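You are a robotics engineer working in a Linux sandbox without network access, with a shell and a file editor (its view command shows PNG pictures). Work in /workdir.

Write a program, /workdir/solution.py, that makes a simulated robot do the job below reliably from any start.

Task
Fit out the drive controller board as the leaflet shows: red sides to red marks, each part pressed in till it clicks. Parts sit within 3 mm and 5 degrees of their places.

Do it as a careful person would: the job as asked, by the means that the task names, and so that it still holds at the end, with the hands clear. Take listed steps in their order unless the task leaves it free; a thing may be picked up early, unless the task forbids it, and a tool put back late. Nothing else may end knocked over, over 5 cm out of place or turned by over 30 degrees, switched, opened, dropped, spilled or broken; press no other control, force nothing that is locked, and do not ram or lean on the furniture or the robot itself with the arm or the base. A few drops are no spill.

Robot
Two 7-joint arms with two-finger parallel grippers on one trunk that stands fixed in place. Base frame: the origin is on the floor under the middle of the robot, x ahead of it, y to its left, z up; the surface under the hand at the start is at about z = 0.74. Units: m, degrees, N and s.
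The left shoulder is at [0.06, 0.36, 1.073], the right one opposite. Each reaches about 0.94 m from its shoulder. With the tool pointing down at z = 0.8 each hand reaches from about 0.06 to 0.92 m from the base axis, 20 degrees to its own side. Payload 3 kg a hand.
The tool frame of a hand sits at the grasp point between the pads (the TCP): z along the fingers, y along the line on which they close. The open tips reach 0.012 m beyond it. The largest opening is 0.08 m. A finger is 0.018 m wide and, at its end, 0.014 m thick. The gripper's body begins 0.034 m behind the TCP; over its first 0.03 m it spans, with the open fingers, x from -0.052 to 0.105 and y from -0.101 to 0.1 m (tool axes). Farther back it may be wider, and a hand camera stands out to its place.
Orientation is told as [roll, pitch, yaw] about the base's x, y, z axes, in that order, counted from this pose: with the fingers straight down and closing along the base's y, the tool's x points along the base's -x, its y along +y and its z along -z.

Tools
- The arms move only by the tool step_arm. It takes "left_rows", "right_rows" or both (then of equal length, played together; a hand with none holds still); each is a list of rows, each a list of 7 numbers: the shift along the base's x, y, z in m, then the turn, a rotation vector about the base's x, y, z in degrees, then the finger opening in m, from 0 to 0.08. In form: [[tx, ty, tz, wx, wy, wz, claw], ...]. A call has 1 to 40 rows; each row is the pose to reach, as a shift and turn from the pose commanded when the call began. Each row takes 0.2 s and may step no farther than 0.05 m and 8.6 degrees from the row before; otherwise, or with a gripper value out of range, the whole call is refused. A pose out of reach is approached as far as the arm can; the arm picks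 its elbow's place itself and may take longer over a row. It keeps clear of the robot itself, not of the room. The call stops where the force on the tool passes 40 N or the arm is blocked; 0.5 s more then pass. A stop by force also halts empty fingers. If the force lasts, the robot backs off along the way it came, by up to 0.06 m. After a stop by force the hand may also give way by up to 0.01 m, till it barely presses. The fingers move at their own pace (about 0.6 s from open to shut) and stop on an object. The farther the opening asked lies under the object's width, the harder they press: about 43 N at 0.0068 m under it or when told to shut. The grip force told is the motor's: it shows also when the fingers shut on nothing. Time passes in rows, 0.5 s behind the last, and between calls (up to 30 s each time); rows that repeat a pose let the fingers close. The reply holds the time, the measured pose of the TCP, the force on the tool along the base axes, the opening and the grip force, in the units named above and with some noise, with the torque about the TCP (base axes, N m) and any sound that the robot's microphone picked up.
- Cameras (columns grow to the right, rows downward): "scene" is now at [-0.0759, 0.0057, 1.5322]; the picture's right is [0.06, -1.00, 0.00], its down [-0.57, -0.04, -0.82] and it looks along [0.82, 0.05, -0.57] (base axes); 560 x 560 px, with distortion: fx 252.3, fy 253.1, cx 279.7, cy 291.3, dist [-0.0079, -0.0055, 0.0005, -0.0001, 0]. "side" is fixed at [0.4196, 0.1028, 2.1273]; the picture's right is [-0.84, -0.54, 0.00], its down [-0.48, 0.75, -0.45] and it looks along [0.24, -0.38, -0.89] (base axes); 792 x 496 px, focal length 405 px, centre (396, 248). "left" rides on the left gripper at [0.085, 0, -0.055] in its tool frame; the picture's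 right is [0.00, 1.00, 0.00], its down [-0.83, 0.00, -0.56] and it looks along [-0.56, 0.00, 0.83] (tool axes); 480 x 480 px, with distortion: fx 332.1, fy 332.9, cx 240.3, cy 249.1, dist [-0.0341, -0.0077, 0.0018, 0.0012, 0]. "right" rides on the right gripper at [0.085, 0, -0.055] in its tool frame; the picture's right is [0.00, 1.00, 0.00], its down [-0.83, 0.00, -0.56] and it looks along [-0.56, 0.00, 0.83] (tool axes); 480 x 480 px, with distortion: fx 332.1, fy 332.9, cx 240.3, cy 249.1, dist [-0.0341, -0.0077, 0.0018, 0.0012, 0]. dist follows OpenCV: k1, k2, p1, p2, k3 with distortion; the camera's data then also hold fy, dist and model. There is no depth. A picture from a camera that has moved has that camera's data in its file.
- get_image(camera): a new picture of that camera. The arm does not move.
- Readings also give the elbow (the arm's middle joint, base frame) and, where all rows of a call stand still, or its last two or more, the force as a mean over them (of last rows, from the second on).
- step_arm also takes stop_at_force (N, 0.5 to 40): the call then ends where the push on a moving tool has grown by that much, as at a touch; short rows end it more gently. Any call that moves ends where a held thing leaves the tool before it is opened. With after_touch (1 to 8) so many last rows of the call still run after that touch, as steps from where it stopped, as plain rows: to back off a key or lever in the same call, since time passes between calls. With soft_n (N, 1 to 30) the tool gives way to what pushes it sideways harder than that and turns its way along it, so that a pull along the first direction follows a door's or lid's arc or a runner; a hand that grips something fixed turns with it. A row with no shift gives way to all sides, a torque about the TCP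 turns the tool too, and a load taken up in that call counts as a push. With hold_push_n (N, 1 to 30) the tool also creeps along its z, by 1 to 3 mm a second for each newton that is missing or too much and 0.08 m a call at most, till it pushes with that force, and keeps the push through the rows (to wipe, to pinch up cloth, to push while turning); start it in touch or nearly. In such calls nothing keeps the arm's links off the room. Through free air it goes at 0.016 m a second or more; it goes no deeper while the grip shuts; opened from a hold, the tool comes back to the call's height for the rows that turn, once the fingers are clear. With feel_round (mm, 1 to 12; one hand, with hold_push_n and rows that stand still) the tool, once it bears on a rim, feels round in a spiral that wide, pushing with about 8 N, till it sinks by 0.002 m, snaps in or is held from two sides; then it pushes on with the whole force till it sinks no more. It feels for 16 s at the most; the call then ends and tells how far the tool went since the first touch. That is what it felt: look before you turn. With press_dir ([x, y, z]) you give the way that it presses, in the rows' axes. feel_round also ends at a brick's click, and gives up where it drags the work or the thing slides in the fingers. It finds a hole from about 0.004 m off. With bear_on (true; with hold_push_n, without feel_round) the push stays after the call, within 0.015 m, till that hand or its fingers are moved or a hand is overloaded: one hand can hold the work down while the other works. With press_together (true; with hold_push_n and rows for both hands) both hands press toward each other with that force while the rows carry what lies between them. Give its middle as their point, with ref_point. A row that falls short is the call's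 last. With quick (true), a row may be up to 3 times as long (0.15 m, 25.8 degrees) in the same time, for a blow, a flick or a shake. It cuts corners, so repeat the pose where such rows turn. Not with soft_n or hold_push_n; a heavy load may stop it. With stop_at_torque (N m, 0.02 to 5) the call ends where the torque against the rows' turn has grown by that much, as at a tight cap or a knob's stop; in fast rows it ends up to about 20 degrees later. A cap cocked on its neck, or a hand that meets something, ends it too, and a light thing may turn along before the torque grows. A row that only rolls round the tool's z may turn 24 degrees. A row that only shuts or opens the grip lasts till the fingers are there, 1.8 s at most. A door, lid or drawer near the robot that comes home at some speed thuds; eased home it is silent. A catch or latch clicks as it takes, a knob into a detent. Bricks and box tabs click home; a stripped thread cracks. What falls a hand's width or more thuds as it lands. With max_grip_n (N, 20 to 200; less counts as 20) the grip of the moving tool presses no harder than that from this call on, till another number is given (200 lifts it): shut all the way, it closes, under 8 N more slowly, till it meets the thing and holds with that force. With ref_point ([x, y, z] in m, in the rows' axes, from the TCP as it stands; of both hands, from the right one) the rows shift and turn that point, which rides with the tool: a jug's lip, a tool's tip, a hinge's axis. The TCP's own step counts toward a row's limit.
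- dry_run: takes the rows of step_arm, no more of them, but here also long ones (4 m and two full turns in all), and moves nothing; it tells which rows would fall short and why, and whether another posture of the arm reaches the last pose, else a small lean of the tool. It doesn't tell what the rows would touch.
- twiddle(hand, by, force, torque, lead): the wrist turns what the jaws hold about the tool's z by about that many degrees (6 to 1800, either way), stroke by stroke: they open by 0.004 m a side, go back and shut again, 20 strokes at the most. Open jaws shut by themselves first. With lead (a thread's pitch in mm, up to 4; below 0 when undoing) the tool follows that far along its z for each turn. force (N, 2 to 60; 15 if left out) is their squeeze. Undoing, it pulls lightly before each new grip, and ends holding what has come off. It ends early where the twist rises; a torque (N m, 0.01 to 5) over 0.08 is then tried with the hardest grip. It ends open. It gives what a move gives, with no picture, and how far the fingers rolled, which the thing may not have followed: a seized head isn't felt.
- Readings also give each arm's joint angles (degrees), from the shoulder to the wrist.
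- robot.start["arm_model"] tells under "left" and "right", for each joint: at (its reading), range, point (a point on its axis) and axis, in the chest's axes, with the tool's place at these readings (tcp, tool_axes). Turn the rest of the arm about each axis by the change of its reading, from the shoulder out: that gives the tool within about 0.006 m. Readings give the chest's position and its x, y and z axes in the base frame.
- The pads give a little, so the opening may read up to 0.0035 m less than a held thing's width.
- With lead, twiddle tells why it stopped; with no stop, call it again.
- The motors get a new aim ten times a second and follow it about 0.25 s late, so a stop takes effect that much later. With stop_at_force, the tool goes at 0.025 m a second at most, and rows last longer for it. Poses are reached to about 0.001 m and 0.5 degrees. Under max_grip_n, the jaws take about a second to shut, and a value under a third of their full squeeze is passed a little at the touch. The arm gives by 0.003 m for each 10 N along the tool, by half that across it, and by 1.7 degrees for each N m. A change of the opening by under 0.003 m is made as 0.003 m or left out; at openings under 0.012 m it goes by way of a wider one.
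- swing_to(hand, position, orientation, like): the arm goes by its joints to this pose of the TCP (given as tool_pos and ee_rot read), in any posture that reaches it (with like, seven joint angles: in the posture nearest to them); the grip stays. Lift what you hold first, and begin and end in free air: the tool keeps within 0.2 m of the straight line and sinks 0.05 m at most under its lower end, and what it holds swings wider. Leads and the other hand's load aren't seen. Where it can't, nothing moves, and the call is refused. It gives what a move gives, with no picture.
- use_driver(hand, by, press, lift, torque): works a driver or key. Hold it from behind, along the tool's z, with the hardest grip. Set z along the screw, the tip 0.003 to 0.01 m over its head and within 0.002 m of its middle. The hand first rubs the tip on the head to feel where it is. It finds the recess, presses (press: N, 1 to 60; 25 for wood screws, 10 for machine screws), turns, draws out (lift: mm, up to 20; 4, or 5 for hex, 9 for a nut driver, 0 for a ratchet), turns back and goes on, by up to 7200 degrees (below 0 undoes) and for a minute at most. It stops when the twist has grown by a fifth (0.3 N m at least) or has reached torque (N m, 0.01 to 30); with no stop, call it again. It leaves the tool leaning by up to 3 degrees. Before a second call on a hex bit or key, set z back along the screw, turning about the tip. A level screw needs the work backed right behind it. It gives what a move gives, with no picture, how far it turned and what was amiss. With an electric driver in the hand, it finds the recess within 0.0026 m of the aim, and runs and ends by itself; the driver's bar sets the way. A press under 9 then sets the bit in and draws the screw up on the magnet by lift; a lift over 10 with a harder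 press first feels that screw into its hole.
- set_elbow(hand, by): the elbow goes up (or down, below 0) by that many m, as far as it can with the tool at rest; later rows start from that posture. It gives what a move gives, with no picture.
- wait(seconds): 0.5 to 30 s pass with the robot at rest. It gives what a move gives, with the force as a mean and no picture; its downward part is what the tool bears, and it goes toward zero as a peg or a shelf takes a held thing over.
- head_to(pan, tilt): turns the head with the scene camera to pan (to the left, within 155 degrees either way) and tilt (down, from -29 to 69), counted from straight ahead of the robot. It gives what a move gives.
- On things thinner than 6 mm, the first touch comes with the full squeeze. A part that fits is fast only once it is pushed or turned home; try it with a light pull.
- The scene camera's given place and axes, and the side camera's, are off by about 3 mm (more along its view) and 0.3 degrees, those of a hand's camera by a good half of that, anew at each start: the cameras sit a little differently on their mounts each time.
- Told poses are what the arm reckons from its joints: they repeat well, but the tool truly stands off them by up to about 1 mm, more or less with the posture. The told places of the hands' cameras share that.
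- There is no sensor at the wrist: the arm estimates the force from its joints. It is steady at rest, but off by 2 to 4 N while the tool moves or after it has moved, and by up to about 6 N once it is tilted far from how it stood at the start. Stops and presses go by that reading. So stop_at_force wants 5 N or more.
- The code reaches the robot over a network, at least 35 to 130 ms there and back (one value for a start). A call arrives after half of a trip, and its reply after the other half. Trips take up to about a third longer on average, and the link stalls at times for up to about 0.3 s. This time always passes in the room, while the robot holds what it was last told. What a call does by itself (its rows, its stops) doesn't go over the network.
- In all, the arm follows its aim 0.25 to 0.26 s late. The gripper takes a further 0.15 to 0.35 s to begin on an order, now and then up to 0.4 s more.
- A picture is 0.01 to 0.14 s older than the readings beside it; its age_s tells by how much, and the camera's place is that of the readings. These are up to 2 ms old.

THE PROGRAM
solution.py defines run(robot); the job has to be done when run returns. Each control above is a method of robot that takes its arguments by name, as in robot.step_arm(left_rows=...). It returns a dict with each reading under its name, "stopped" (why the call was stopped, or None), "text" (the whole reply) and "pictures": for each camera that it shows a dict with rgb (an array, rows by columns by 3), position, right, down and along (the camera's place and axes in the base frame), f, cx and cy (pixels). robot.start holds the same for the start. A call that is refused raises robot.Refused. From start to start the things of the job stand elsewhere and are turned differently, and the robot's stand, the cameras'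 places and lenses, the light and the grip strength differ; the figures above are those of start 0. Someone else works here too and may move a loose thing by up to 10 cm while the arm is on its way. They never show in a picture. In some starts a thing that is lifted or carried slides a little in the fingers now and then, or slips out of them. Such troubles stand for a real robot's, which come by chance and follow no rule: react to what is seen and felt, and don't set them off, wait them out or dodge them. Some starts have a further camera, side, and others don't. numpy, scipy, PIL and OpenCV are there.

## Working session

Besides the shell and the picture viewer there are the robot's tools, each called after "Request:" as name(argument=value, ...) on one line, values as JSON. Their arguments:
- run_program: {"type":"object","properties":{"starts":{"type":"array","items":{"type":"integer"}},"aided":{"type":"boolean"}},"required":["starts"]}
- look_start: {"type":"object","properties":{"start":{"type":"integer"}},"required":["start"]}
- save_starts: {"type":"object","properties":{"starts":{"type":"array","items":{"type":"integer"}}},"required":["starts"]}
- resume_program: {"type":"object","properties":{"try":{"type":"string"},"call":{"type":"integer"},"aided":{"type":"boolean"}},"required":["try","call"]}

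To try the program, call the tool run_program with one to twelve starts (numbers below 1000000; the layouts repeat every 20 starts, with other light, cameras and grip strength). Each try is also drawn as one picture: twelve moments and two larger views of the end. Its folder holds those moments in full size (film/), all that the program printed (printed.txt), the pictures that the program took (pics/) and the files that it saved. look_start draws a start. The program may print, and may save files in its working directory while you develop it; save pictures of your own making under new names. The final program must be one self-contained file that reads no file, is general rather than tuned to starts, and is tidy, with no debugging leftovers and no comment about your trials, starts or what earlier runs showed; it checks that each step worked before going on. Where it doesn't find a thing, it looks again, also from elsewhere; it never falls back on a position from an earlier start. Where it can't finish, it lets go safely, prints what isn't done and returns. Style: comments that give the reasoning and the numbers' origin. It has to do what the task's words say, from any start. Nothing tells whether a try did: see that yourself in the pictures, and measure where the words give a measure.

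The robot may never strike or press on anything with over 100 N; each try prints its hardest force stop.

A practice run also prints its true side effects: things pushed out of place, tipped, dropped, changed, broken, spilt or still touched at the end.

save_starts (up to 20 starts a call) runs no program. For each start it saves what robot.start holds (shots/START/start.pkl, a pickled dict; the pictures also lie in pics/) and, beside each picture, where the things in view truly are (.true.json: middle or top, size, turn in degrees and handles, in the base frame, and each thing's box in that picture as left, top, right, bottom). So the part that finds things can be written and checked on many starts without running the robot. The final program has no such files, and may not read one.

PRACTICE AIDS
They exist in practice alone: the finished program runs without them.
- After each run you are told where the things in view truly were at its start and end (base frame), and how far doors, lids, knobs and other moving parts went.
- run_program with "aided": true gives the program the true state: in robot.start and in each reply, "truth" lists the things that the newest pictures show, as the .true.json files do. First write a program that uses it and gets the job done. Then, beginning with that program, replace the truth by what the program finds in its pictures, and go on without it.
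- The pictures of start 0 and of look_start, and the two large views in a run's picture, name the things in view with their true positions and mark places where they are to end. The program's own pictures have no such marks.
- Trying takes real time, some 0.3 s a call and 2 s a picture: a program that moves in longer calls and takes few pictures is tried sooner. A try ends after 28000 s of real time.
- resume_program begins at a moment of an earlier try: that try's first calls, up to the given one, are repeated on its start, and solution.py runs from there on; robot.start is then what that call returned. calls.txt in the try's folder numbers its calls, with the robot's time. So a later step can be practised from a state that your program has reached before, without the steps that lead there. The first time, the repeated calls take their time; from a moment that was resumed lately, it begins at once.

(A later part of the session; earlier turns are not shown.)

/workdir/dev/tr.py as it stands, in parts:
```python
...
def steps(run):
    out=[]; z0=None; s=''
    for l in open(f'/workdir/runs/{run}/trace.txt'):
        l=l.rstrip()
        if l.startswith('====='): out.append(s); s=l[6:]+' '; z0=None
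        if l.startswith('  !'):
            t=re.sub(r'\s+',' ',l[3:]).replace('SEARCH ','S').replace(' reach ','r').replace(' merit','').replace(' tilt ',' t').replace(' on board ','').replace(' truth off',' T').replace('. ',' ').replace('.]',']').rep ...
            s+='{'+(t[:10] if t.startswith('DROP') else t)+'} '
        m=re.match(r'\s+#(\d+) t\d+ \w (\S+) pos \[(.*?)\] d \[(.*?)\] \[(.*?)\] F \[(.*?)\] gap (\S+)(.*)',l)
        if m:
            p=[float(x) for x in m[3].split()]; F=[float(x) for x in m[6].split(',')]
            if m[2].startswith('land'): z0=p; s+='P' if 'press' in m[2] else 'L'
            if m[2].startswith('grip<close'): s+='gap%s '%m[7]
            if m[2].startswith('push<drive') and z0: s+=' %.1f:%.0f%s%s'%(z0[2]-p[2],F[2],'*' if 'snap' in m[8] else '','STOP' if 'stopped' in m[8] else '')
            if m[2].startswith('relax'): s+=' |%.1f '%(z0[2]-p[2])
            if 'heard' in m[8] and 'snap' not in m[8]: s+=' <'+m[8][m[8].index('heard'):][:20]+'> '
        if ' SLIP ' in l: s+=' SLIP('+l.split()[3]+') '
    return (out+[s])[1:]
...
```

Request:
run_program(starts=[32,33,34,35,36,37,38,39,40,41,42,43], aided=true)

```text
start 32: the program ran to its end; ended at 556 s after 316 calls; force stops 0; side effects: none; picture: runs/014_start32/film.png
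truly, at the start (base frame, m): drive controller board middle [0.694, -0.05, 0.769], turned -88.0 degrees; purple driver module middle [0.756, 0.237, 0.761], turned -88.0 degrees; green terminal block middle [0.82, 0.239, 0.762], turned -88.0 degrees; purple driver module middle [0.757, 0.195, 0.761], turned -88.0 degrees; green terminal block middle [0.821, 0.197, 0.762], turned -88.0 degrees; purple driver module middle [0.758, 0.153, 0.761], turned -88.0 degrees; green terminal block middle [0.823, 0.155, 0.762], turned -88.0 degrees; purple driver module middle [0.76, 0.111, 0.761], turned -88.0 degrees; green terminal block middle [0.824, 0.113, 0.762], turned -88.0 degrees; orange terminal block middle [0.836, -0.331, 0.762], turned -88.0 degrees; red fuse middle [0.831, -0.206, 0.763], turned -88.0 degrees; blue fuse middle [0.832, -0.244, 0.763], turned -88.0 degrees; yellow fuse middle [0.833, -0.282, 0.763], turned -88.0 degrees; blue processor module middle [0.697, 0.211, 0.758], turned -88.0 degrees; black radio module middle [0.699, 0.13, 0.758], turned -88.0 degrees; grey relay middle [0.764, -0.228, 0.77], turned -88.0 degrees
truly, at the end (base frame, m): drive controller board middle [0.694, -0.05, 0.769], turned -88.0 degrees; purple driver module middle [0.756, 0.237, 0.761], turned -88.0 degrees; green terminal block middle [0.82, 0.239, 0.762], turned -88.0 degrees; purple driver module middle [0.757, 0.195, 0.761], turned -88.0 degrees; green terminal block middle [0.822, 0.197, 0.762], turned -88.0 degrees; purple driver module middle [0.759, 0.153, 0.761], turned -88.0 degrees; green terminal block middle [0.755, 0.002, 0.779], turned -89.0 degrees; purple driver module middle [0.76, 0.111, 0.761], turned -88.0 degrees; green terminal block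 middle [0.824, 0.113, 0.762], turned -88.0 degrees; red fuse middle [0.831, -0.206, 0.763], turned -88.0 degrees; blue fuse middle [0.721, -0.133, 0.78], turned -90.0 degrees; yellow fuse middle [0.833, -0.282, 0.763], turned -88.0 degrees; blue processor module middle [0.697, 0.211, 0.758], turned -88.0 degrees; black radio module middle [0.699, 0.13, 0.758], turned -88.0 degrees; grey relay middle [0.726, -0.189, 0.768], turned -88.0 degrees; grey relay middle [0.681, -0.141, 0.787], turned -88.0 degrees
[0, 2, 10, 17] ok real 1012 s, 316 calls;

start 33: the program ran to its end; ended at 868 s after 481 calls; force stops 0; side effects: none; picture: runs/014_start33/film.png
truly, at the start (base frame, m): drive controller board middle [0.692, -0.055, 0.769], turned -90.0 degrees; purple driver module middle [0.762, 0.23, 0.761], turned -90.0 degrees; green terminal block middle [0.826, 0.23, 0.762], turned -90.0 degrees; purple driver module middle [0.762, 0.188, 0.761], turned -90.0 degrees; green terminal block middle [0.826, 0.188, 0.762], turned -90.0 degrees; purple driver module middle [0.762, 0.146, 0.761], turned -90.0 degrees; green terminal block middle [0.826, 0.146, 0.762], turned -90.0 degrees; purple driver module middle [0.762, 0.104, 0.761], turned -90.0 degrees; green terminal block middle [0.826, 0.104, 0.762], turned -90.0 degrees; orange terminal block middle [0.826, -0.34, 0.762], turned -90.0 degrees; red fuse middle [0.824, -0.215, 0.763], turned -90.0 degrees; blue fuse middle [0.824, -0.253, 0.763], turned -90.0 degrees; yellow fuse middle [0.824, -0.291, 0.763], turned -90.0 degrees; blue processor module middle [0.702, 0.205, 0.758], turned -90.0 degrees; black radio module middle [0.702, 0.125, 0.758], turned -90.0 degrees; grey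 relay middle [0.757, -0.235, 0.77], turned -90.0 degrees
truly, at the end (base frame, m): drive controller board middle [0.692, -0.055, 0.769], turned -90.0 degrees; green terminal block middle [0.826, 0.23, 0.762], turned -90.0 degrees; purple driver module middle [0.762, 0.188, 0.761], turned -90.0 degrees; green terminal block middle [0.826, 0.188, 0.762], turned -90.0 degrees; purple driver module middle [0.762, 0.146, 0.761], turned -90.0 degrees; green terminal block middle [0.633, -0.15, 0.777], turned -30.0 degrees; purple driver module middle [0.762, 0.104, 0.761], turned -90.0 degrees; green terminal block middle [0.754, -0.005, 0.779], turned -89.0 degrees; red fuse middle [0.824, -0.215, 0.763], turned -90.0 degrees; blue fuse middle [0.824, -0.253, 0.763], turned -90.0 degrees; blue processor module middle [0.702, 0.206, 0.758], turned -90.0 degrees; black radio module middle [0.702, 0.125, 0.758], turned -90.0 degrees; grey relay middle [0.676, -0.099, 0.787], turned -90.0 degrees; grey relay middle [0.757, -0.295, 0.77], turned -89.0 degrees; teal display module middle [0.642, 0.165, 0.758], turned -90.0 degrees; white gyro module middle [0.687, -0.235, 0.757], turned -90.0 degrees
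[0, 2, 11, 16] ok real 1433 s, 481 calls; PACK:fingdidnotget RELAY 1:fingdidnotget RELAY 1:SWING RELAY 1:handdoesnotgetwheritshou RELAY 1:SWING

start 34: the program ran to its end; ended at 896 s after 503 calls; force stops 2, the hardest at 40 N; side effects: none; picture: runs/014_start34/film.png
truly, at the start (base frame, m): drive controller board middle [0.692, -0.055, 0.769], turned -90.0 degrees; purple driver module middle [0.762, 0.23, 0.761], turned -90.0 degrees; green terminal block middle [0.826, 0.23, 0.762], turned -90.0 degrees; purple driver module middle [0.762, 0.188, 0.761], turned -90.0 degrees; green terminal block middle [0.826, 0.188, 0.762], turned -90.0 degrees; purple driver module middle [0.762, 0.146, 0.761], turned -90.0 degrees; green terminal block middle [0.826, 0.146, 0.762], turned -90.0 degrees; purple driver module middle [0.762, 0.104, 0.761], turned -90.0 degrees; green terminal block middle [0.826, 0.104, 0.762], turned -90.0 degrees; orange terminal block middle [0.826, -0.34, 0.762], turned -90.0 degrees; red fuse middle [0.824, -0.215, 0.763], turned -90.0 degrees; blue fuse middle [0.824, -0.253, 0.763], turned -90.0 degrees; yellow fuse middle [0.824, -0.291, 0.763], turned -90.0 degrees; blue processor module middle [0.702, 0.205, 0.758], turned -90.0 degrees; black radio module middle [0.702, 0.125, 0.758], turned -90.0 degrees; grey relay middle [0.757, -0.235, 0.77], turned -90.0 degrees
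truly, at the end (base frame, m): drive controller board middle [0.692, -0.055, 0.769], turned -90.0 degrees; purple driver module middle [0.762, 0.23, 0.761], turned -90.0 degrees; green terminal block middle [0.826, 0.23, 0.762], turned -90.0 degrees; purple driver module middle [0.762, 0.188, 0.761], turned -90.0 degrees; green terminal block middle [0.826, 0.188, 0.762], turned -90.0 degrees; purple driver module middle [0.762, 0.146, 0.761], turned -90.0 degrees; green terminal block middle [0.754, -0.045, 0.779], turned -90.0 degrees; purple driver module middle [0.762, 0.104, 0.761], turned -90.0 degrees; green terminal block middle [0.826, 0.104, 0.762], turned -90.0 degrees; orange terminal block middle [0.754, -0.139, 0.779], turned -90.0 degrees; red fuse middle [0.824, -0.215, 0.763], turned -90.0 degrees; blue fuse middle [0.716, -0.139, 0.78], turned 89.0 degrees; yellow fuse middle [0.824, -0.291, 0.763], turned -90.0 degrees; blue processor module middle [0.702, 0.205, 0.758], turned -90.0 degrees; black radio module middle [0.702, 0.125, 0.758], turned -90.0 degrees; grey relay middle [0.676, -0.145, 0.787], turned -91.0 degrees
[0, 3, 10, 17] ok real 1406 s, 503 calls; 15 A:fingdidnotget 15 A:fingdidnotget 15 A:fingdidnotget 15 A:fingdidnotget 15 A:fingdidnotget 15 A:fingdidnotget 15 A:SWING 15 A:handdoesnotgetwheritshou 15 A:SWING 15 A:handdoesnotgetwheritshou 15 A:fingdidnotget 15 A:fingdidnotget 15 A:SWING 15 A:handdoesnotgetwheritshou 15 A:fingdidnotget 15 A:fingdidnotget 15 A:fingdidnotget 15 A:SWING

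start 35: the program ran to its end; ended at 505 s after 300 calls; force stops 0; side effects: none; picture: runs/014_start35/film.png
truly, at the start (base frame, m): drive controller board middle [0.692, -0.055, 0.769], turned -90.0 degrees; purple driver module middle [0.762, 0.23, 0.761], turned -90.0 degrees; green terminal block middle [0.826, 0.23, 0.762], turned -90.0 degrees; purple driver module middle [0.762, 0.188, 0.761], turned -90.0 degrees; green terminal block middle [0.826, 0.188, 0.762], turned -90.0 degrees; purple driver module middle [0.762, 0.146, 0.761], turned -90.0 degrees; green terminal block middle [0.826, 0.146, 0.762], turned -90.0 degrees; purple driver module middle [0.762, 0.104, 0.761], turned -90.0 degrees; green terminal block middle [0.826, 0.104, 0.762], turned -90.0 degrees; orange terminal block middle [0.826, -0.34, 0.762], turned -90.0 degrees; red fuse middle [0.824, -0.215, 0.763], turned -90.0 degrees; blue fuse middle [0.824, -0.253, 0.763], turned -90.0 degrees; yellow fuse middle [0.824, -0.291, 0.763], turned -90.0 degrees; blue processor module middle [0.702, 0.205, 0.758], turned -90.0 degrees; black radio module middle [0.702, 0.125, 0.758], turned -90.0 degrees; grey relay middle [0.757, -0.235, 0.77], turned -90.0 degrees
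truly, at the end (base frame, m): drive controller board middle [0.692, -0.055, 0.769], turned -90.0 degrees; purple driver module middle [0.762, 0.23, 0.761], turned -90.0 degrees; green terminal block middle [0.826, 0.23, 0.762], turned -90.0 degrees; purple driver module middle [0.762, 0.188, 0.761], turned -90.0 degrees; green terminal block middle [0.754, 0.035, 0.779], turned -91.0 degrees; purple driver module middle [0.762, 0.146, 0.761], turned -90.0 degrees; green terminal block middle [0.826, 0.146, 0.762], turned -90.0 degrees; purple driver module middle [0.762, 0.104, 0.761], turned -90.0 degrees; green terminal block middle [0.826, 0.104, 0.762], turned -90.0 degrees; orange terminal block middle [0.754, -0.139, 0.779], turned -92.0 degrees; red fuse middle [0.824, -0.215, 0.763], turned -90.0 degrees; blue fuse middle [0.716, -0.139, 0.78], turned -90.0 degrees; yellow fuse middle [0.824, -0.291, 0.763], turned -90.0 degrees; blue processor module middle [0.702, 0.206, 0.758], turned -90.0 degrees; black radio module middle [0.702, 0.125, 0.758], turned -90.0 degrees; grey relay middle [0.676, -0.099, 0.787], turned -91.0 degrees
[0, 1, 10, 16] ok real 943 s, 300 calls; RELAY 1:fingdidnotget RELAY 1:SWING RELAY 1:SWING

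start 36: the program ran to its end; ended at 843 s after 481 calls; force stops 0; side effects: none; picture: runs/014_start36/film.png
truly, at the start (base frame, m): drive controller board middle [0.692, -0.055, 0.769], turned -90.0 degrees; purple driver module middle [0.762, 0.23, 0.761], turned -90.0 degrees; green terminal block middle [0.826, 0.23, 0.762], turned -90.0 degrees; purple driver module middle [0.762, 0.188, 0.761], turned -90.0 degrees; green terminal block middle [0.826, 0.188, 0.762], turned -90.0 degrees; purple driver module middle [0.762, 0.146, 0.761], turned -90.0 degrees; green terminal block middle [0.826, 0.146, 0.762], turned -90.0 degrees; purple driver module middle [0.762, 0.104, 0.761], turned -90.0 degrees; green terminal block middle [0.826, 0.104, 0.762], turned -90.0 degrees; orange terminal block middle [0.826, -0.34, 0.762], turned -90.0 degrees; red fuse middle [0.824, -0.215, 0.763], turned -90.0 degrees; blue fuse middle [0.824, -0.253, 0.763], turned -90.0 degrees; yellow fuse middle [0.824, -0.291, 0.763], turned -90.0 degrees; blue processor module middle [0.702, 0.205, 0.758], turned -90.0 degrees; black radio module middle [0.702, 0.125, 0.758], turned -90.0 degrees; grey relay middle [0.757, -0.235, 0.77], turned -90.0 degrees
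truly, at the end (base frame, m): drive controller board middle [0.692, -0.055, 0.769], turned -90.0 degrees; purple driver module middle [0.762, 0.23, 0.761], turned -90.0 degrees; green terminal block middle [0.826, 0.23, 0.762], turned -90.0 degrees; purple driver module middle [0.762, 0.188, 0.761], turned -90.0 degrees; green terminal block middle [0.754, -0.005, 0.779], turned -90.0 degrees; purple driver module middle [0.762, 0.146, 0.761], turned -90.0 degrees; green terminal block middle [0.826, 0.145, 0.762], turned -90.0 degrees; purple driver module middle [0.762, 0.104, 0.761], turned -90.0 degrees; green terminal block middle [0.754, -0.045, 0.779], turned -90.0 degrees; orange terminal block middle [0.826, -0.34, 0.762], turned -90.0 degrees; red fuse middle [0.824, -0.215, 0.763], turned -90.0 degrees; blue fuse middle [0.824, -0.253, 0.763], turned -90.0 degrees; blue processor module middle [0.702, 0.205, 0.758], turned -90.0 degrees; black radio module middle [0.702, 0.125, 0.758], turned -90.0 degrees; grey relay middle [0.757, -0.235, 0.77], turned -90.0 degrees; grey relay middle [0.676, -0.145, 0.787], turned -90.0 degrees
[2, 3, 11, 17] ok real 1394 s, 481 calls; 20 A:fingdidnotget 20 A:fingdidnotget 20 A:fingdidnotget 20 A:fingdidnotget 20 A:fingdidnotget 20 A:fingdidnotget 20 A:fingdidnotget 20 A:fingdidnotget 20 A:fingdidnotget 20 A:fingdidnotget 20 A:fingdidnotget 20 A:fingdidnotget 20 A:fingdidnotget

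start 37: the program ran to its end; ended at 865 s after 483 calls; force stops 0; side effects: none; picture: runs/014_start37/film.png
truly, at the start (base frame, m): drive controller board middle [0.692, -0.055, 0.769], turned -90.0 degrees; purple driver module middle [0.762, 0.23, 0.761], turned -90.0 degrees; green terminal block middle [0.826, 0.23, 0.762], turned -90.0 degrees; purple driver module middle [0.762, 0.188, 0.761], turned -90.0 degrees; green terminal block middle [0.826, 0.188, 0.762], turned -90.0 degrees; purple driver module middle [0.762, 0.146, 0.761], turned -90.0 degrees; green terminal block middle [0.826, 0.146, 0.762], turned -90.0 degrees; purple driver module middle [0.762, 0.104, 0.761], turned -90.0 degrees; green terminal block middle [0.826, 0.104, 0.762], turned -90.0 degrees; orange terminal block middle [0.826, -0.34, 0.762], turned -90.0 degrees; red fuse middle [0.824, -0.215, 0.763], turned -90.0 degrees; blue fuse middle [0.824, -0.253, 0.763], turned -90.0 degrees; yellow fuse middle [0.824, -0.291, 0.763], turned -90.0 degrees; blue processor module middle [0.702, 0.206, 0.758], turned -90.0 degrees; black radio module middle [0.702, 0.125, 0.758], turned -90.0 degrees; grey relay middle [0.757, -0.235, 0.77], turned -90.0 degrees
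truly, at the end (base frame, m): drive controller board middle [0.692, -0.055, 0.769], turned -90.0 degrees; green terminal block middle [0.826, 0.23, 0.762], turned -90.0 degrees; green terminal block middle [0.634, -0.148, 0.774], turned -24.0 degrees; green terminal block middle [0.754, -0.045, 0.779], turned -90.0 degrees; purple driver module middle [0.762, 0.104, 0.761], turned -90.0 degrees; green terminal block middle [0.754, -0.085, 0.779], turned -90.0 degrees; orange terminal block middle [0.826, -0.34, 0.762], turned -90.0 degrees; red fuse middle [0.716, -0.117, 0.78], turned 89.0 degrees; blue fuse middle [0.824, -0.253, 0.763], turned -90.0 degrees; yellow fuse middle [0.824, -0.291, 0.763], turned -90.0 degrees; blue processor module middle [0.702, 0.206, 0.758], turned -90.0 degrees; black radio module middle [0.702, 0.125, 0.758], turned -90.0 degrees; grey relay middle [0.676, -0.099, 0.788], turned -90.0 degrees; grey relay middle [0.757, -0.295, 0.77], turned -90.0 degrees; teal display module middle [0.642, 0.165, 0.758], turned -90.0 degrees; white gyro module middle [0.687, -0.235, 0.757], turned -87.0 degrees
[3, 4, 9, 16] ok real 1396 s, 483 calls; RELAY 1:fingdidnotget RELAY 1:fingdidnotget RELAY 1:SWING

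start 38: the program ran to its end; ended at 1157 s after 680 calls; force stops 3, the hardest at 41 N; side effects: none; picture: runs/014_start38/film.png
truly, at the start (base frame, m): drive controller board middle [0.692, -0.055, 0.769], turned -90.0 degrees; purple driver module middle [0.762, 0.23, 0.761], turned -90.0 degrees; green terminal block middle [0.826, 0.23, 0.762], turned -90.0 degrees; purple driver module middle [0.762, 0.188, 0.761], turned -90.0 degrees; green terminal block middle [0.826, 0.188, 0.762], turned -90.0 degrees; purple driver module middle [0.762, 0.146, 0.761], turned -90.0 degrees; green terminal block middle [0.826, 0.146, 0.762], turned -90.0 degrees; purple driver module middle [0.762, 0.104, 0.761], turned -90.0 degrees; green terminal block middle [0.826, 0.104, 0.762], turned -90.0 degrees; orange terminal block middle [0.826, -0.34, 0.762], turned -90.0 degrees; red fuse middle [0.824, -0.215, 0.763], turned -90.0 degrees; blue fuse middle [0.824, -0.253, 0.763], turned -90.0 degrees; yellow fuse middle [0.824, -0.291, 0.763], turned -90.0 degrees; blue processor module middle [0.702, 0.205, 0.758], turned -90.0 degrees; black radio module middle [0.702, 0.125, 0.758], turned -90.0 degrees; grey relay middle [0.757, -0.235, 0.77], turned -90.0 degrees
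truly, at the end (base frame, m): drive controller board middle [0.693, -0.053, 0.769], turned -90.0 degrees; green terminal block middle [0.826, 0.233, 0.762], turned -90.0 degrees; green terminal block middle [0.755, -0.082, 0.779], turned -89.0 degrees; purple driver module middle [0.762, 0.148, 0.761], turned -90.0 degrees; green terminal block middle [0.826, 0.149, 0.762], turned -90.0 degrees; purple driver module middle [0.763, 0.106, 0.761], turned -89.0 degrees; orange terminal block middle [0.829, -0.337, 0.762], turned -89.0 degrees; red fuse middle [0.827, -0.212, 0.763], turned -89.0 degrees; blue fuse middle [0.827, -0.25, 0.763], turned -89.0 degrees; blue processor module middle [0.702, 0.209, 0.758], turned -90.0 degrees; black radio module middle [0.702, 0.127, 0.758], turned -90.0 degrees; grey relay middle [0.794, -0.206, 0.762], turned -179.0 degrees; grey relay middle [0.678, -0.143, 0.787], turned -90.0 degrees; teal display module middle [0.642, 0.168, 0.758], turned -90.0 degrees; white gyro module middle [0.69, -0.231, 0.757], turned -89.0 degrees; black speed knob middle [0.69, -0.297, 0.759], turned -90.0 degrees
[2, 4, 11, 17] ok real 1803 s, 680 calls; MOTOR 4:fingdidnotget 20 A:fingdidnotget 20 A:SWING 20 A:handdoesnotgetwheritshou 20 A:fingdidnotget 20 A:SWING 20 A:handdoesnotgetwheritshou 20 A:fingdidnotget 20 A:fingdidnotget 20 A:doesnotclic 20 A:doesnotclic 20 A:gripmiss 20 A:notitssock 20 A:doesnotclic 20 A:gripmiss RELAY 2:fingdidnotget RELAY 2:SWING

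start 39: the program ran to its end; ended at 778 s after 458 calls; force stops 0; side effects: none; picture: runs/014_start39/film.png
truly, at the start (base frame, m): drive controller board middle [0.692, -0.055, 0.769], turned -90.0 degrees; purple driver module middle [0.762, 0.23, 0.761], turned -90.0 degrees; green terminal block middle [0.826, 0.23, 0.762], turned -90.0 degrees; purple driver module middle [0.762, 0.188, 0.761], turned -90.0 degrees; green terminal block middle [0.826, 0.188, 0.762], turned -90.0 degrees; purple driver module middle [0.762, 0.146, 0.761], turned -90.0 degrees; green terminal block middle [0.826, 0.146, 0.762], turned -90.0 degrees; purple driver module middle [0.762, 0.104, 0.761], turned -90.0 degrees; green terminal block middle [0.826, 0.104, 0.762], turned -90.0 degrees; orange terminal block middle [0.826, -0.34, 0.762], turned -90.0 degrees; red fuse middle [0.824, -0.215, 0.763], turned -90.0 degrees; blue fuse middle [0.824, -0.253, 0.763], turned -90.0 degrees; yellow fuse middle [0.824, -0.291, 0.763], turned -90.0 degrees; blue processor module middle [0.702, 0.205, 0.758], turned -90.0 degrees; black radio module middle [0.702, 0.125, 0.758], turned -90.0 degrees; grey relay middle [0.757, -0.235, 0.77], turned -90.0 degrees
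truly, at the end (base frame, m): drive controller board middle [0.692, -0.055, 0.769], turned -90.0 degrees; purple driver module middle [0.762, 0.23, 0.761], turned -90.0 degrees; green terminal block middle [0.827, 0.23, 0.762], turned -90.0 degrees; purple driver module middle [0.762, 0.188, 0.761], turned -90.0 degrees; green terminal block middle [0.754, -0.085, 0.779], turned -90.0 degrees; purple driver module middle [0.762, 0.146, 0.761], turned -90.0 degrees; green terminal block middle [0.826, 0.146, 0.762], turned -90.0 degrees; purple driver module middle [0.762, 0.104, 0.761], turned -90.0 degrees; green terminal block middle [0.754, -0.045, 0.779], turned -90.0 degrees; orange terminal block middle [0.826, -0.34, 0.762], turned -90.0 degrees; red fuse middle [0.824, -0.215, 0.763], turned -90.0 degrees; blue fuse middle [0.716, -0.139, 0.78], turned -90.0 degrees; yellow fuse middle [0.824, -0.291, 0.763], turned -90.0 degrees; blue processor module middle [0.702, 0.206, 0.758], turned -90.0 degrees; black radio module middle [0.702, 0.125, 0.758], turned -90.0 degrees; grey relay middle [0.676, -0.099, 0.787], turned -91.0 degrees
[3, 4, 10, 16] ok real 1347 s, 458 calls; MOTOR 3:fingdidnotget MOTOR 3:fingdidnotget MOTOR 3:fingdidnotget MOTOR 3:fingdidnotget MOTOR 4:fingdidnotget RELAY 1:fingdidnotget RELAY 1:SWING

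start 40: the program ran to its end; ended at 433 s after 271 calls; force stops 1, the hardest at 40 N; side effects: none; picture: runs/014_start40/film.png
truly, at the start (base frame, m): drive controller board middle [0.692, -0.055, 0.769], turned -90.0 degrees; purple driver module middle [0.762, 0.23, 0.761], turned -90.0 degrees; green terminal block middle [0.826, 0.23, 0.762], turned -90.0 degrees; purple driver module middle [0.762, 0.188, 0.761], turned -90.0 degrees; green terminal block middle [0.826, 0.188, 0.762], turned -90.0 degrees; purple driver module middle [0.762, 0.146, 0.761], turned -90.0 degrees; green terminal block middle [0.826, 0.146, 0.762], turned -90.0 degrees; purple driver module middle [0.762, 0.104, 0.761], turned -90.0 degrees; green terminal block middle [0.826, 0.104, 0.762], turned -90.0 degrees; orange terminal block middle [0.826, -0.34, 0.762], turned -90.0 degrees; red fuse middle [0.824, -0.215, 0.763], turned -90.0 degrees; blue fuse middle [0.824, -0.253, 0.763], turned -90.0 degrees; yellow fuse middle [0.824, -0.291, 0.763], turned -90.0 degrees; blue processor module middle [0.702, 0.205, 0.758], turned -90.0 degrees; black radio module middle [0.702, 0.125, 0.758], turned -90.0 degrees; grey relay middle [0.757, -0.235, 0.77], turned -90.0 degrees
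truly, at the end (base frame, m): drive controller board middle [0.692, -0.055, 0.769], turned -90.0 degrees; purple driver module middle [0.762, 0.23, 0.761], turned -90.0 degrees; green terminal block middle [0.821, 0.326, 0.746], turned -79.0 degrees; purple driver module middle [0.762, 0.188, 0.761], turned -90.0 degrees; green terminal block middle [0.826, 0.188, 0.762], turned -90.0 degrees; purple driver module middle [0.762, 0.146, 0.761], turned -90.0 degrees; green terminal block middle [0.826, 0.146, 0.762], turned -90.0 degrees; purple driver module middle [0.762, 0.104, 0.761], turned -90.0 degrees; green terminal block middle [0.754, 0.035, 0.779], turned -90.0 degrees; orange terminal block middle [0.755, -0.139, 0.779], turned -90.0 degrees; red fuse middle [0.716, -0.117, 0.78], turned -90.0 degrees; blue fuse middle [0.824, -0.253, 0.763], turned -90.0 degrees; yellow fuse middle [0.824, -0.291, 0.763], turned -90.0 degrees; blue processor module middle [0.702, 0.206, 0.758], turned -90.0 degrees; black radio module middle [0.702, 0.125, 0.758], turned -90.0 degrees; grey relay middle [0.676, -0.145, 0.787], turned -90.0 degrees
[0, 1, 9, 17] ok real 888 s, 271 calls;

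start 41: the program ran to its end; ended at 579 s after 340 calls; force stops 0; side effects: none; picture: runs/014_start41/film.png
truly, at the start (base frame, m): drive controller board middle [0.695, -0.061, 0.769], turned -87.0 degrees; purple driver module middle [0.751, 0.227, 0.761], turned -87.0 degrees; green terminal block middle [0.815, 0.23, 0.762], turned -87.0 degrees; purple driver module middle [0.753, 0.185, 0.761], turned -87.0 degrees; green terminal block middle [0.817, 0.188, 0.762], turned -87.0 degrees; purple driver module middle [0.755, 0.143, 0.761], turned -87.0 degrees; green terminal block middle [0.819, 0.146, 0.762], turned -87.0 degrees; purple driver module middle [0.757, 0.101, 0.761], turned -87.0 degrees; green terminal block middle [0.821, 0.104, 0.762], turned -87.0 degrees; orange terminal block middle [0.842, -0.339, 0.762], turned -87.0 degrees; red fuse middle [0.834, -0.214, 0.763], turned -87.0 degrees; blue fuse middle [0.836, -0.252, 0.763], turned -87.0 degrees; yellow fuse middle [0.838, -0.29, 0.763], turned -87.0 degrees; blue processor module middle [0.693, 0.2, 0.758], turned -87.0 degrees; black radio module middle [0.696, 0.12, 0.758], turned -87.0 degrees; grey relay middle [0.768, -0.237, 0.77], turned -87.0 degrees
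truly, at the end (base frame, m): drive controller board middle [0.695, -0.06, 0.769], turned -87.0 degrees; purple driver module middle [0.752, 0.227, 0.761], turned -87.0 degrees; green terminal block middle [0.816, 0.23, 0.762], turned -87.0 degrees; purple driver module middle [0.754, 0.185, 0.761], turned -87.0 degrees; green terminal block middle [0.755, -0.008, 0.779], turned -88.0 degrees; purple driver module middle [0.756, 0.144, 0.761], turned -87.0 degrees; green terminal block middle [0.82, 0.147, 0.762], turned -87.0 degrees; purple driver module middle [0.758, 0.102, 0.761], turned -87.0 degrees; green terminal block middle [0.822, 0.105, 0.762], turned -87.0 degrees; red fuse middle [0.722, -0.121, 0.78], turned -87.0 degrees; blue fuse middle [0.836, -0.252, 0.763], turned -87.0 degrees; yellow fuse middle [0.838, -0.29, 0.763], turned -87.0 degrees; blue processor module middle [0.693, 0.2, 0.758], turned -87.0 degrees; black radio module middle [0.697, 0.12, 0.758], turned -87.0 degrees; grey relay middle [0.681, -0.105, 0.787], turned -87.0 degrees; grey relay middle [0.771, -0.297, 0.77], turned -87.0 degrees
[0, 2, 9, 16] ok real 1176 s, 340 calls; MOTOR 2:fingdidnotget RELAY 1:SWING

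start 42: the program ran to its end; ended at 660 s after 388 calls; force stops 0; side effects: none; picture: runs/014_start42/film.png
truly, at the start (base frame, m): drive controller board middle [0.692, -0.055, 0.769], turned -90.0 degrees; purple driver module middle [0.762, 0.23, 0.761], turned -90.0 degrees; green terminal block middle [0.826, 0.23, 0.762], turned -90.0 degrees; purple driver module middle [0.762, 0.188, 0.761], turned -90.0 degrees; green terminal block middle [0.826, 0.188, 0.762], turned -90.0 degrees; purple driver module middle [0.762, 0.146, 0.761], turned -90.0 degrees; green terminal block middle [0.826, 0.146, 0.762], turned -90.0 degrees; purple driver module middle [0.762, 0.104, 0.761], turned -90.0 degrees; green terminal block middle [0.826, 0.104, 0.762], turned -90.0 degrees; orange terminal block middle [0.826, -0.34, 0.762], turned -90.0 degrees; red fuse middle [0.824, -0.215, 0.763], turned -90.0 degrees; blue fuse middle [0.824, -0.253, 0.763], turned -90.0 degrees; yellow fuse middle [0.824, -0.291, 0.763], turned -90.0 degrees; blue processor module middle [0.702, 0.205, 0.758], turned -90.0 degrees; black radio module middle [0.702, 0.125, 0.758], turned -90.0 degrees; grey relay middle [0.757, -0.235, 0.77], turned -90.0 degrees
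truly, at the end (base frame, m): drive controller board middle [0.692, -0.055, 0.769], turned -90.0 degrees; purple driver module middle [0.762, 0.23, 0.761], turned -90.0 degrees; green terminal block middle [0.826, 0.23, 0.762], turned -90.0 degrees; purple driver module middle [0.762, 0.188, 0.761], turned -90.0 degrees; green terminal block middle [0.826, 0.188, 0.762], turned -90.0 degrees; purple driver module middle [0.762, 0.146, 0.761], turned -90.0 degrees; green terminal block middle [0.826, 0.146, 0.762], turned -90.0 degrees; purple driver module middle [0.762, 0.104, 0.761], turned -90.0 degrees; green terminal block middle [0.754, -0.045, 0.779], turned -90.0 degrees; orange terminal block middle [0.754, -0.139, 0.779], turned -91.0 degrees; red fuse middle [0.824, -0.215, 0.763], turned -90.0 degrees; blue fuse middle [0.716, -0.139, 0.78], turned 88.0 degrees; yellow fuse middle [0.824, -0.291, 0.763], turned -90.0 degrees; blue processor module middle [0.702, 0.206, 0.758], turned -90.0 degrees; black radio module middle [0.702, 0.125, 0.758], turned -90.0 degrees; grey relay middle [0.676, -0.145, 0.787], turned -90.0 degrees
[0, 3, 10, 17] ok real 1155 s, 388 calls;

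start 43: the program ran to its end; ended at 895 s after 514 calls; force stops 6, the hardest at 40 N; side effects: none; picture: runs/014_start43/film.png
truly, at the start (base frame, m): drive controller board middle [0.692, -0.055, 0.769], turned -90.0 degrees; purple driver module middle [0.762, 0.23, 0.761], turned -90.0 degrees; green terminal block middle [0.826, 0.23, 0.762], turned -90.0 degrees; purple driver module middle [0.762, 0.188, 0.761], turned -90.0 degrees; green terminal block middle [0.826, 0.188, 0.762], turned -90.0 degrees; purple driver module middle [0.762, 0.146, 0.761], turned -90.0 degrees; green terminal block middle [0.826, 0.146, 0.762], turned -90.0 degrees; purple driver module middle [0.762, 0.104, 0.761], turned -90.0 degrees; green terminal block middle [0.826, 0.104, 0.762], turned -90.0 degrees; orange terminal block middle [0.826, -0.34, 0.762], turned -90.0 degrees; red fuse middle [0.824, -0.215, 0.763], turned -90.0 degrees; blue fuse middle [0.824, -0.253, 0.763], turned -90.0 degrees; yellow fuse middle [0.824, -0.291, 0.763], turned -90.0 degrees; blue processor module middle [0.702, 0.205, 0.758], turned -90.0 degrees; black radio module middle [0.702, 0.125, 0.758], turned -90.0 degrees; grey relay middle [0.757, -0.235, 0.77], turned -90.0 degrees
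truly, at the end (base frame, m): drive controller board middle [0.692, -0.055, 0.769], turned -90.0 degrees; purple driver module middle [0.762, 0.23, 0.761], turned -90.0 degrees; green terminal block middle [0.826, 0.23, 0.762], turned -90.0 degrees; purple driver module middle [0.762, 0.188, 0.761], turned -90.0 degrees; green terminal block middle [0.826, 0.188, 0.762], turned -90.0 degrees; purple driver module middle [0.762, 0.146, 0.761], turned -90.0 degrees; green terminal block middle [0.826, 0.146, 0.762], turned -90.0 degrees; purple driver module middle [0.762, 0.104, 0.761], turned -90.0 degrees; green terminal block middle [0.754, -0.005, 0.779], turned -90.0 degrees; red fuse middle [0.716, -0.117, 0.78], turned -92.0 degrees; blue fuse middle [0.824, -0.253, 0.763], turned -90.0 degrees; yellow fuse middle [0.824, -0.291, 0.763], turned -90.0 degrees; blue processor module middle [0.702, 0.205, 0.758], turned -90.0 degrees; black radio module middle [0.702, 0.125, 0.758], turned -90.0 degrees; grey relay middle [0.757, -0.235, 0.77], turned -90.0 degrees; grey relay middle [0.676, -0.145, 0.787], turned -90.0 degrees
[0, 2, 9, 17] ok real 1509 s, 514 calls; 10 A:fingdidnotget 10 A:SWING 10 A:handdoesnotgetwheritshou 10 A:SWING 10 A:handdoesnotgetwheritshou 10 A:SWING 10 A:handdoesnotgetwheritshou 10 A:fingdidnotget 10 A:SWING 10 A:handdoesnotgetwheritshou 10 A:SWING 10 A:handdoesnotgetwheritshou 10 A:SWING
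```

```bash
cd /workdir && sed -i "s/s+='{'+(t\[:10\] if t.startswith('DROP') else t)+'} '/s+='{'+(t[:10] if t.startswith('DROP') else t[:5] if t.startswith('SWING') else t.replace('SETBACK ','!').replace('the ','')[:16] if t.startswith('SETB') else t)+'} '/" dev/tr.py && python dev/tr.py 014_start33,014_start37,014_start40 odd 1100
```

```text
== 014_start33
PACK #37 gap15.3 {DROP u 0.5} {!drop} {S0r110 1.24 t91[219 97 -9] T 1.6 t90} {S1r20 1.31 t90[218 98 -9] T 1.2 t90} {MOVE 2.0 r y w12.6 L15 L60>t15} {!fingers did not} {S2r110 1.20 t91[219 98 -9] T 1.7 t90} {MOVE 3.0 r z w19.9 L5 L5>t90} gap18.7 {S3r110 1.26 t90[95 -52 8] T 1.2 t90} {MOVE 1.2 r y w12.6 L60 SOCK L30} gap11.5 LLL 7.1:1 7.8:10 7.9:16 8.0:21 8.7:26* |8.7 
MOTOR 2 #130 gap20.3 {DROP u 1.0} {!drop} {S4r110 1.23 t175[-56 102 -7] T 0.7 t180} {S5r20 1.26 t177[-56 101 -7] T 1.0 t180} {MOVE 4.1 r y w7.0 L22 L50>t110} {VETO retrieve} {MOVE 4.2 r x w21.1 L12 L10>t180} {VETO retrieve} {MOVE 4.2 r x w21.1 L12 L10>t180} {VETO retrieve} {MOVE 4.2 l x w21.1 L12 L10>t180} gap20.4 {S6r110 0.60 t179[95 -59 9] T 1.1 t180} {S7r110 0.63 t179[95 -59 9] T 1.3 t180} {S8r20 0.44 t178[95 -59 9] T 1.0 t180} {S9r110 0.48 t175[94 -60 10] T 1.9 t180} {S10r110 0.23 t158[25 57 19] T 135.7 t180} {S11r110 0.25 t27[180 -4 -15] T 105.0 t180} {S12r110 0.23 t39[-185 11 -13] T 125.3 t2} {S13r110 0.38 t114[127 -77 32] T 44.4 t180} {S14r110 0.27 t115[126 175 29] T 237.4 t180} {S15r110 0.31 t148[39 -89 39] T 70.3 t180} {S16r110 1.06 t10[-159 135 -7] T 1.5 t2} {S17r20 1.29 t4[-158 135 -6] T 1.2 t2} {MOVE 0.1 l x w21.1 L7 SOCK L4} gap20.4 LLLLLLLL 6.9:1 7.7:5 7.9:11 8.2:17 9.1:22* |9.0 
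20 A #331 gap4.2 {DROP u 0.0} {!drop} {S18r110 1.47 t1[236 132 -5] T 0.9 t0} {MOVE 0.1 r x w5.3 L1 SOCK L0} gap4.2 LLL 3.1:8 3.2:16 3.2:23 3.4:30 10.5:23* |10.5 
RELAY 1 #379 gap22.2 {DROP u 0.7} {!drop} {S19r110 1.17 t92[154 49 -8] T 1.2 t90} {S20r20 0.97 t91[154 49 -9] T 0.4 t90} {MOVE 2.4 r x w22.4 L31 L60>t0} {!fingers did not} {S21r110 1.17 t89[155 49 -9] T 0.8 t90} {MOVE 3.1 r z w24.6 L1 L0>t90} gap23.7 {SWING} {!hand does not g} {VETO travel} {SWING} {S22r110 1.32 t90[92 -51 27] T 1.1 t90} {MOVE 1.1 r x w22.4 L60 SOCK L30} gap22.9 L 5.4:4 5.5:12 8.5:13 9.4:19 9.5:27 13.0:28* |13.0 
== 014_start37
MOTOR 3 #37 gap20.3 {DROP u 0.9} {!drop} {S0r110 1.27 t177[-71 113 -8] T 0.7 t180} {S1r20 1.31 t177[-71 113 -8] T 0.6 t180} {MOVE 4.2 r x w21.1 L18 L45>t120} {VETO retrieve} {MOVE 4.2 l x w21.1 L18 L45>t120} gap20.1 {S2r110 0.59 t89[92 -60 6] T 0.7 t90} {S3r110 0.66 t89[92 -60 6] T 0.6 t90} {S4r20 0.54 t88[92 -60 6] T 0.7 t90} {S5r110 0.30 t143[95 -66 12] T 8.8 t90} {S6r110 0.25 t26[180 -5 -14] T 105.7 t90} {S7r110 0.25 t160[26 60 19] T 137.8 t90} {S8r110 0.31 t92[112 -74 16] T 26.9 t90} {S9r110 0.20 t135[-90 54 18] T 108.5 t2} {S10r110 0.08 t18[178 -6 -15] T 104.0 t90} {S11r110 0.35 t124[32 -89 29] T 70.0 t90} {S12r110 0.77 t12[-201 135 -5] T 2.2 t2} {S13r20 1.17 t6[-201 135 -6] T 1.1 t2} {MOVE 0.1 l x w21.1 L10 SOCK L4} gap20.3 LLL 6.5:2 8.0:7 8.2:10 8.5:16 9.5:21* |9.5 
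MOTOR 4 #233 gap20.3 {DROP u 0.3} {!drop} {S14r110 1.22 t179[-97 126 -7] T 0.8 t180} {MOVE 4.0 l x w21.1 L20 L45>t115} gap19.9 {S15r110 0.95 t87[97 -61 19] T 0.8 t90} {MOVE 1.1 r x w21.1 L62 SOCK L25} gap20.3 LLLLLL 6.9:2 7.9:7 8.1:14 8.4:18 9.2:23* |9.2 
10 A #308 gap4.0 {DROP u 0.9} {!drop} {S16r110 1.44 t115[87 48 6] T 0.4 t116} {MOVE 5.2 r y w18.5 L20 L40>t95} gap17.5 {S17r110 1.60 t88[93 -58 15] T 0.8 t87} {MOVE 1.8 r y w19.1 L58 SOCK L30} gap18.1 LL 3.3:11 3.5:16 8.2:14* |8.3 
RELAY 1 #372 gap22.1 {DROP u 0.7} {!drop} {S18r110 1.24 t90[160 42 -9] T 0.6 t90} {S19r20 1.19 t91[160 42 -9] T 0.6 t90} {MOVE 2.4 r x w22.4 L31 L60>t0} {!fingers did not} {S20r110 1.33 t90[189 31 -9] T 0.4 t90} {MOVE 2.5 r x w22.4 L30 L60>t0} {!fingers did not} {S21r110 1.20 t91[189 31 -9] T 0.6 t90} {MOVE 3.0 r z w24.6 L1 L0>t90} gap23.7 {VETO travel} {SWING} {S22r110 1.46 t90[91 -50 20] T 0.7 t90} {MOVE 1.1 r x w22.4 L60 SOCK L30} gap22.9 L 4.9:6 5.6:10 6.8:16 8.8:20 8.9:28 11.3:30* |11.3 
== 014_start40
PACK #37 gap15.2 {DROP u 0.7} {!drop} {S0r110 1.28 t2[168 92 -7] T 0.3 t0} {S1r20 1.32 t2[169 91 -7] T 0.5 t0} {MOVE 0.0 r x w16.0 L2 SOCK L0} gap15.2 LL 7.0:0 7.3:7 7.5:14 8.4:20* |8.3 
MOTOR 1 #93 gap20.5 {DROP u 0.2} {!drop} {S2r110 1.07 t17[-158 137 -6] T 2.7 t2} {S3r20 1.29 t2[-159 134 -6] T 0.3 t2} {MOVE 0.0 l x w21.1 L6 SOCK L4} gap20.5 LL 7.1:1 7.3:7 7.4:13 7.5:18 8.2:22* |8.2 
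10 A #152 gap4.3 {DROP u 0.0} {!drop} {S4r110 1.50 t0[159 132 -5] T 0.5 t0} {MOVE 0.0 r x w5.3 L4 SOCK L4} gap4.3 LL 2.1:10 2.2:16 2.3:24 2.4:31 3.1:37 |10.1 
RELAY 2 #199 gap22.2 {DROP u 0.0} {!drop} {S5r110 0.97 t3[180 64 2] T 0.9 t0} {MOVE 0.0 r x w22.5 L2 SOCK L4} gap22.2 LLLLLL 1.6:14 |1.6 L 1.6:14 1.7:20 |1.8 L 1.9:15 1.9:21 1.9:27 |1.9 LLL 2.2:12 2.2:18 2.3:26 9.5:20* |9.5 
```

```bash
cd /workdir && for r in 33 34 35 36 39 41; do echo == $r; grep -B1 "SETBACK the fingers" runs/014_start$r/trace.txt | grep reach_for | cut -c1-215 | sed 's/reach_for<retrieve//; s/  */ /g' | head -4; done
```

```text
== 33
 #74 t126 r pos [ 790.9 -276.5 780.6] d [ 0.88 -0.61 12.97] [0.8, -15.6, 87.6] F [1.1, 0.9, 2.2] gap 18.0 NOT THERE [-15.4, 59.3, 25.8, 77.3, -8.8, 46.9, -83.1] ["stopped in row 6 (right hand): 
 #413 t744 r pos [ 735.4 -213.6 777.3] d [-0.72 -0.53 8.84] [0.0, -30.4, 25.8] F [1.5, 1.8, 1.6] gap 28.6 NOT THERE [-7.8, 48.9, 14.4, 106.9, -43.0, -3.3, 16.8] ["stopped in row 6 (right hand):
== 34
 #171 t271 r pos [ 755.2 -214. 773.7] d [0.46 0.43 8.23] [-2.9, -2.9, 90.0] F [0.4, 0.1, -0.4] gap 24.6 NOT THERE [-3.4, 52.3, 17.5, 88.1, -18.2, 39.0, -68.8] ["stopped in row 7 (right hand): t
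 #186 t301 r pos [ 755.8 -213.5 773.7] d [0.62 0.48 9.55] [-0.6, 1.2, 87.5] F [0.5, -0.1, 0.0] gap 24.9 NOT THERE [0.5, 53.0, 14.2, 84.7, -18.1, 44.4, -65.3] ["stopped in row 7 (right hand): the
 #201 t330 r pos [ 755.9 -214.7 774. ] d [ 0.87 -0.35 9.82] [0.0, -0.1, 88.3] F [0.4, 0.7, -0.1] gap 25.2 NOT THERE [-0.4, 53.2, 14.9, 84.4, -16.9, 44.5, -67.4] ["stopped in row 7 (right hand):
 #216 t360 r pos [ 755.4 -214.3 773.3] d [ 0.5 -0.11 8.99] [-2.7, -0.4, 89.7] F [0.7, -0.5, 0.6] gap 24.8 NOT THERE [-0.5, 52.0, 14.6, 87.5, -18.0, 40.0, -67.7] ["stopped in row 6 (right hand)
== 35
 #235 t390 r pos [ 742.9 -200.8 774.6] d [-0.08 -0.94 2.47] [-0.5, 0.5, 57.1] F [-2.6, 0.7, 5.0] gap 28.8 NOT THERE [4.9, 50.7, 9.9, 87.7, -12.5, 42.6, -36.6] 
== 36
 #196 t316 r pos [ 789.6 -262.5 784.3] d [ 0.6 -0.12 19.84] [-1.7, 1.2, 90.0] F [0.6, -1.2, 1.1] gap 25.1 NOT THERE [-5.3, 56.2, 17.4, 77.8, -21.5, 47.6, -71.0] ["stopped in row 4 (right hand):
 #210 t344 r pos [ 788.9 -265.6 771.9] d [-0.16 -0.19 7.71] [-1.8, 1.9, 89.6] F [0.8, -1.6, 1.1] gap 25.1 NOT THERE [-3.9, 57.2, 15.3, 77.5, -20.7, 46.5, -70.9] ["stopped in row 7 (right hand):
 #225 t374 r pos [ 788.7 -265.3 771.7] d [-0.26 0.07 7.64] [-2.3, 1.4, 89.9] F [0.7, -0.1, 0.2] gap 25.0 NOT THERE [-3.6, 56.8, 14.8, 78.2, -19.7, 45.4, -71.8] ["stopped in row 7 (right hand):
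 #240 t402 r pos [ 790.7 -262.1 784.7] d [ 1.5 0.34 20.55] [-0.9, 1.7, 89.9] F [-0.1, -0.6, 1.1] gap 25.0 NOT THERE [-2.8, 56.3, 14.4, 76.5, -18.4, 48.8, -72.4] ["stopped in row 4 (right hand)
== 39
 #79 t127 l pos [817.4 61.1 773.3] d [-0.76 -0.04 7.59] [0.7, -9.6, 0.5] F [1.0, -1.8, 1.3] gap 26.7 NOT THERE [21.8, 71.5, 0.8, 50.0, -6.6, 50.0, 26.5] ["stopped in row 7 (left hand): the forc
 #93 t152 l pos [810.4 60.9 772.2] d [ 0.96 -0.38 6.09] [0.5, -7.2, -0.3] F [1.4, -1.3, 1.1] gap 27.1 NOT THERE [21.4, 71.4, 1.7, 49.8, -6.0, 52.5, 24.9] ["stopped in row 7 (left hand): the for
 #107 t176 l pos [826.6 60.4 774.1] d [ 0.02 -0.68 7.56] [0.9, -15.4, -0.4] F [0.3, -1.6, 2.7] gap 27.3 NOT THERE [22.7, 70.0, -0.9, 54.5, -8.6, 41.8, 28.0] ["stopped in row 7 (left hand): the 
 #121 t200 l pos [815.9 62.6 775.2] d [0.71 0.37 3.94] [-4.7, -6.3, -2.2] F [-2.7, 0.1, 8.5] gap 27.1 NOT THERE [18.2, 71.9, 5.6, 48.9, -3.4, 52.0, 19.1] 
== 41
 #133 t224 l pos [800.7 84.6 771.5] d [ 0.28 -0.96 4.82] [0.6, -5.7, 2.9] F [0.7, -0.6, 0.5] gap 26.7 NOT THERE [21.0, 66.5, -0.2, 58.5, -3.5, 50.0, 25.9] ["stopped in row 7 (left hand): the fo
```

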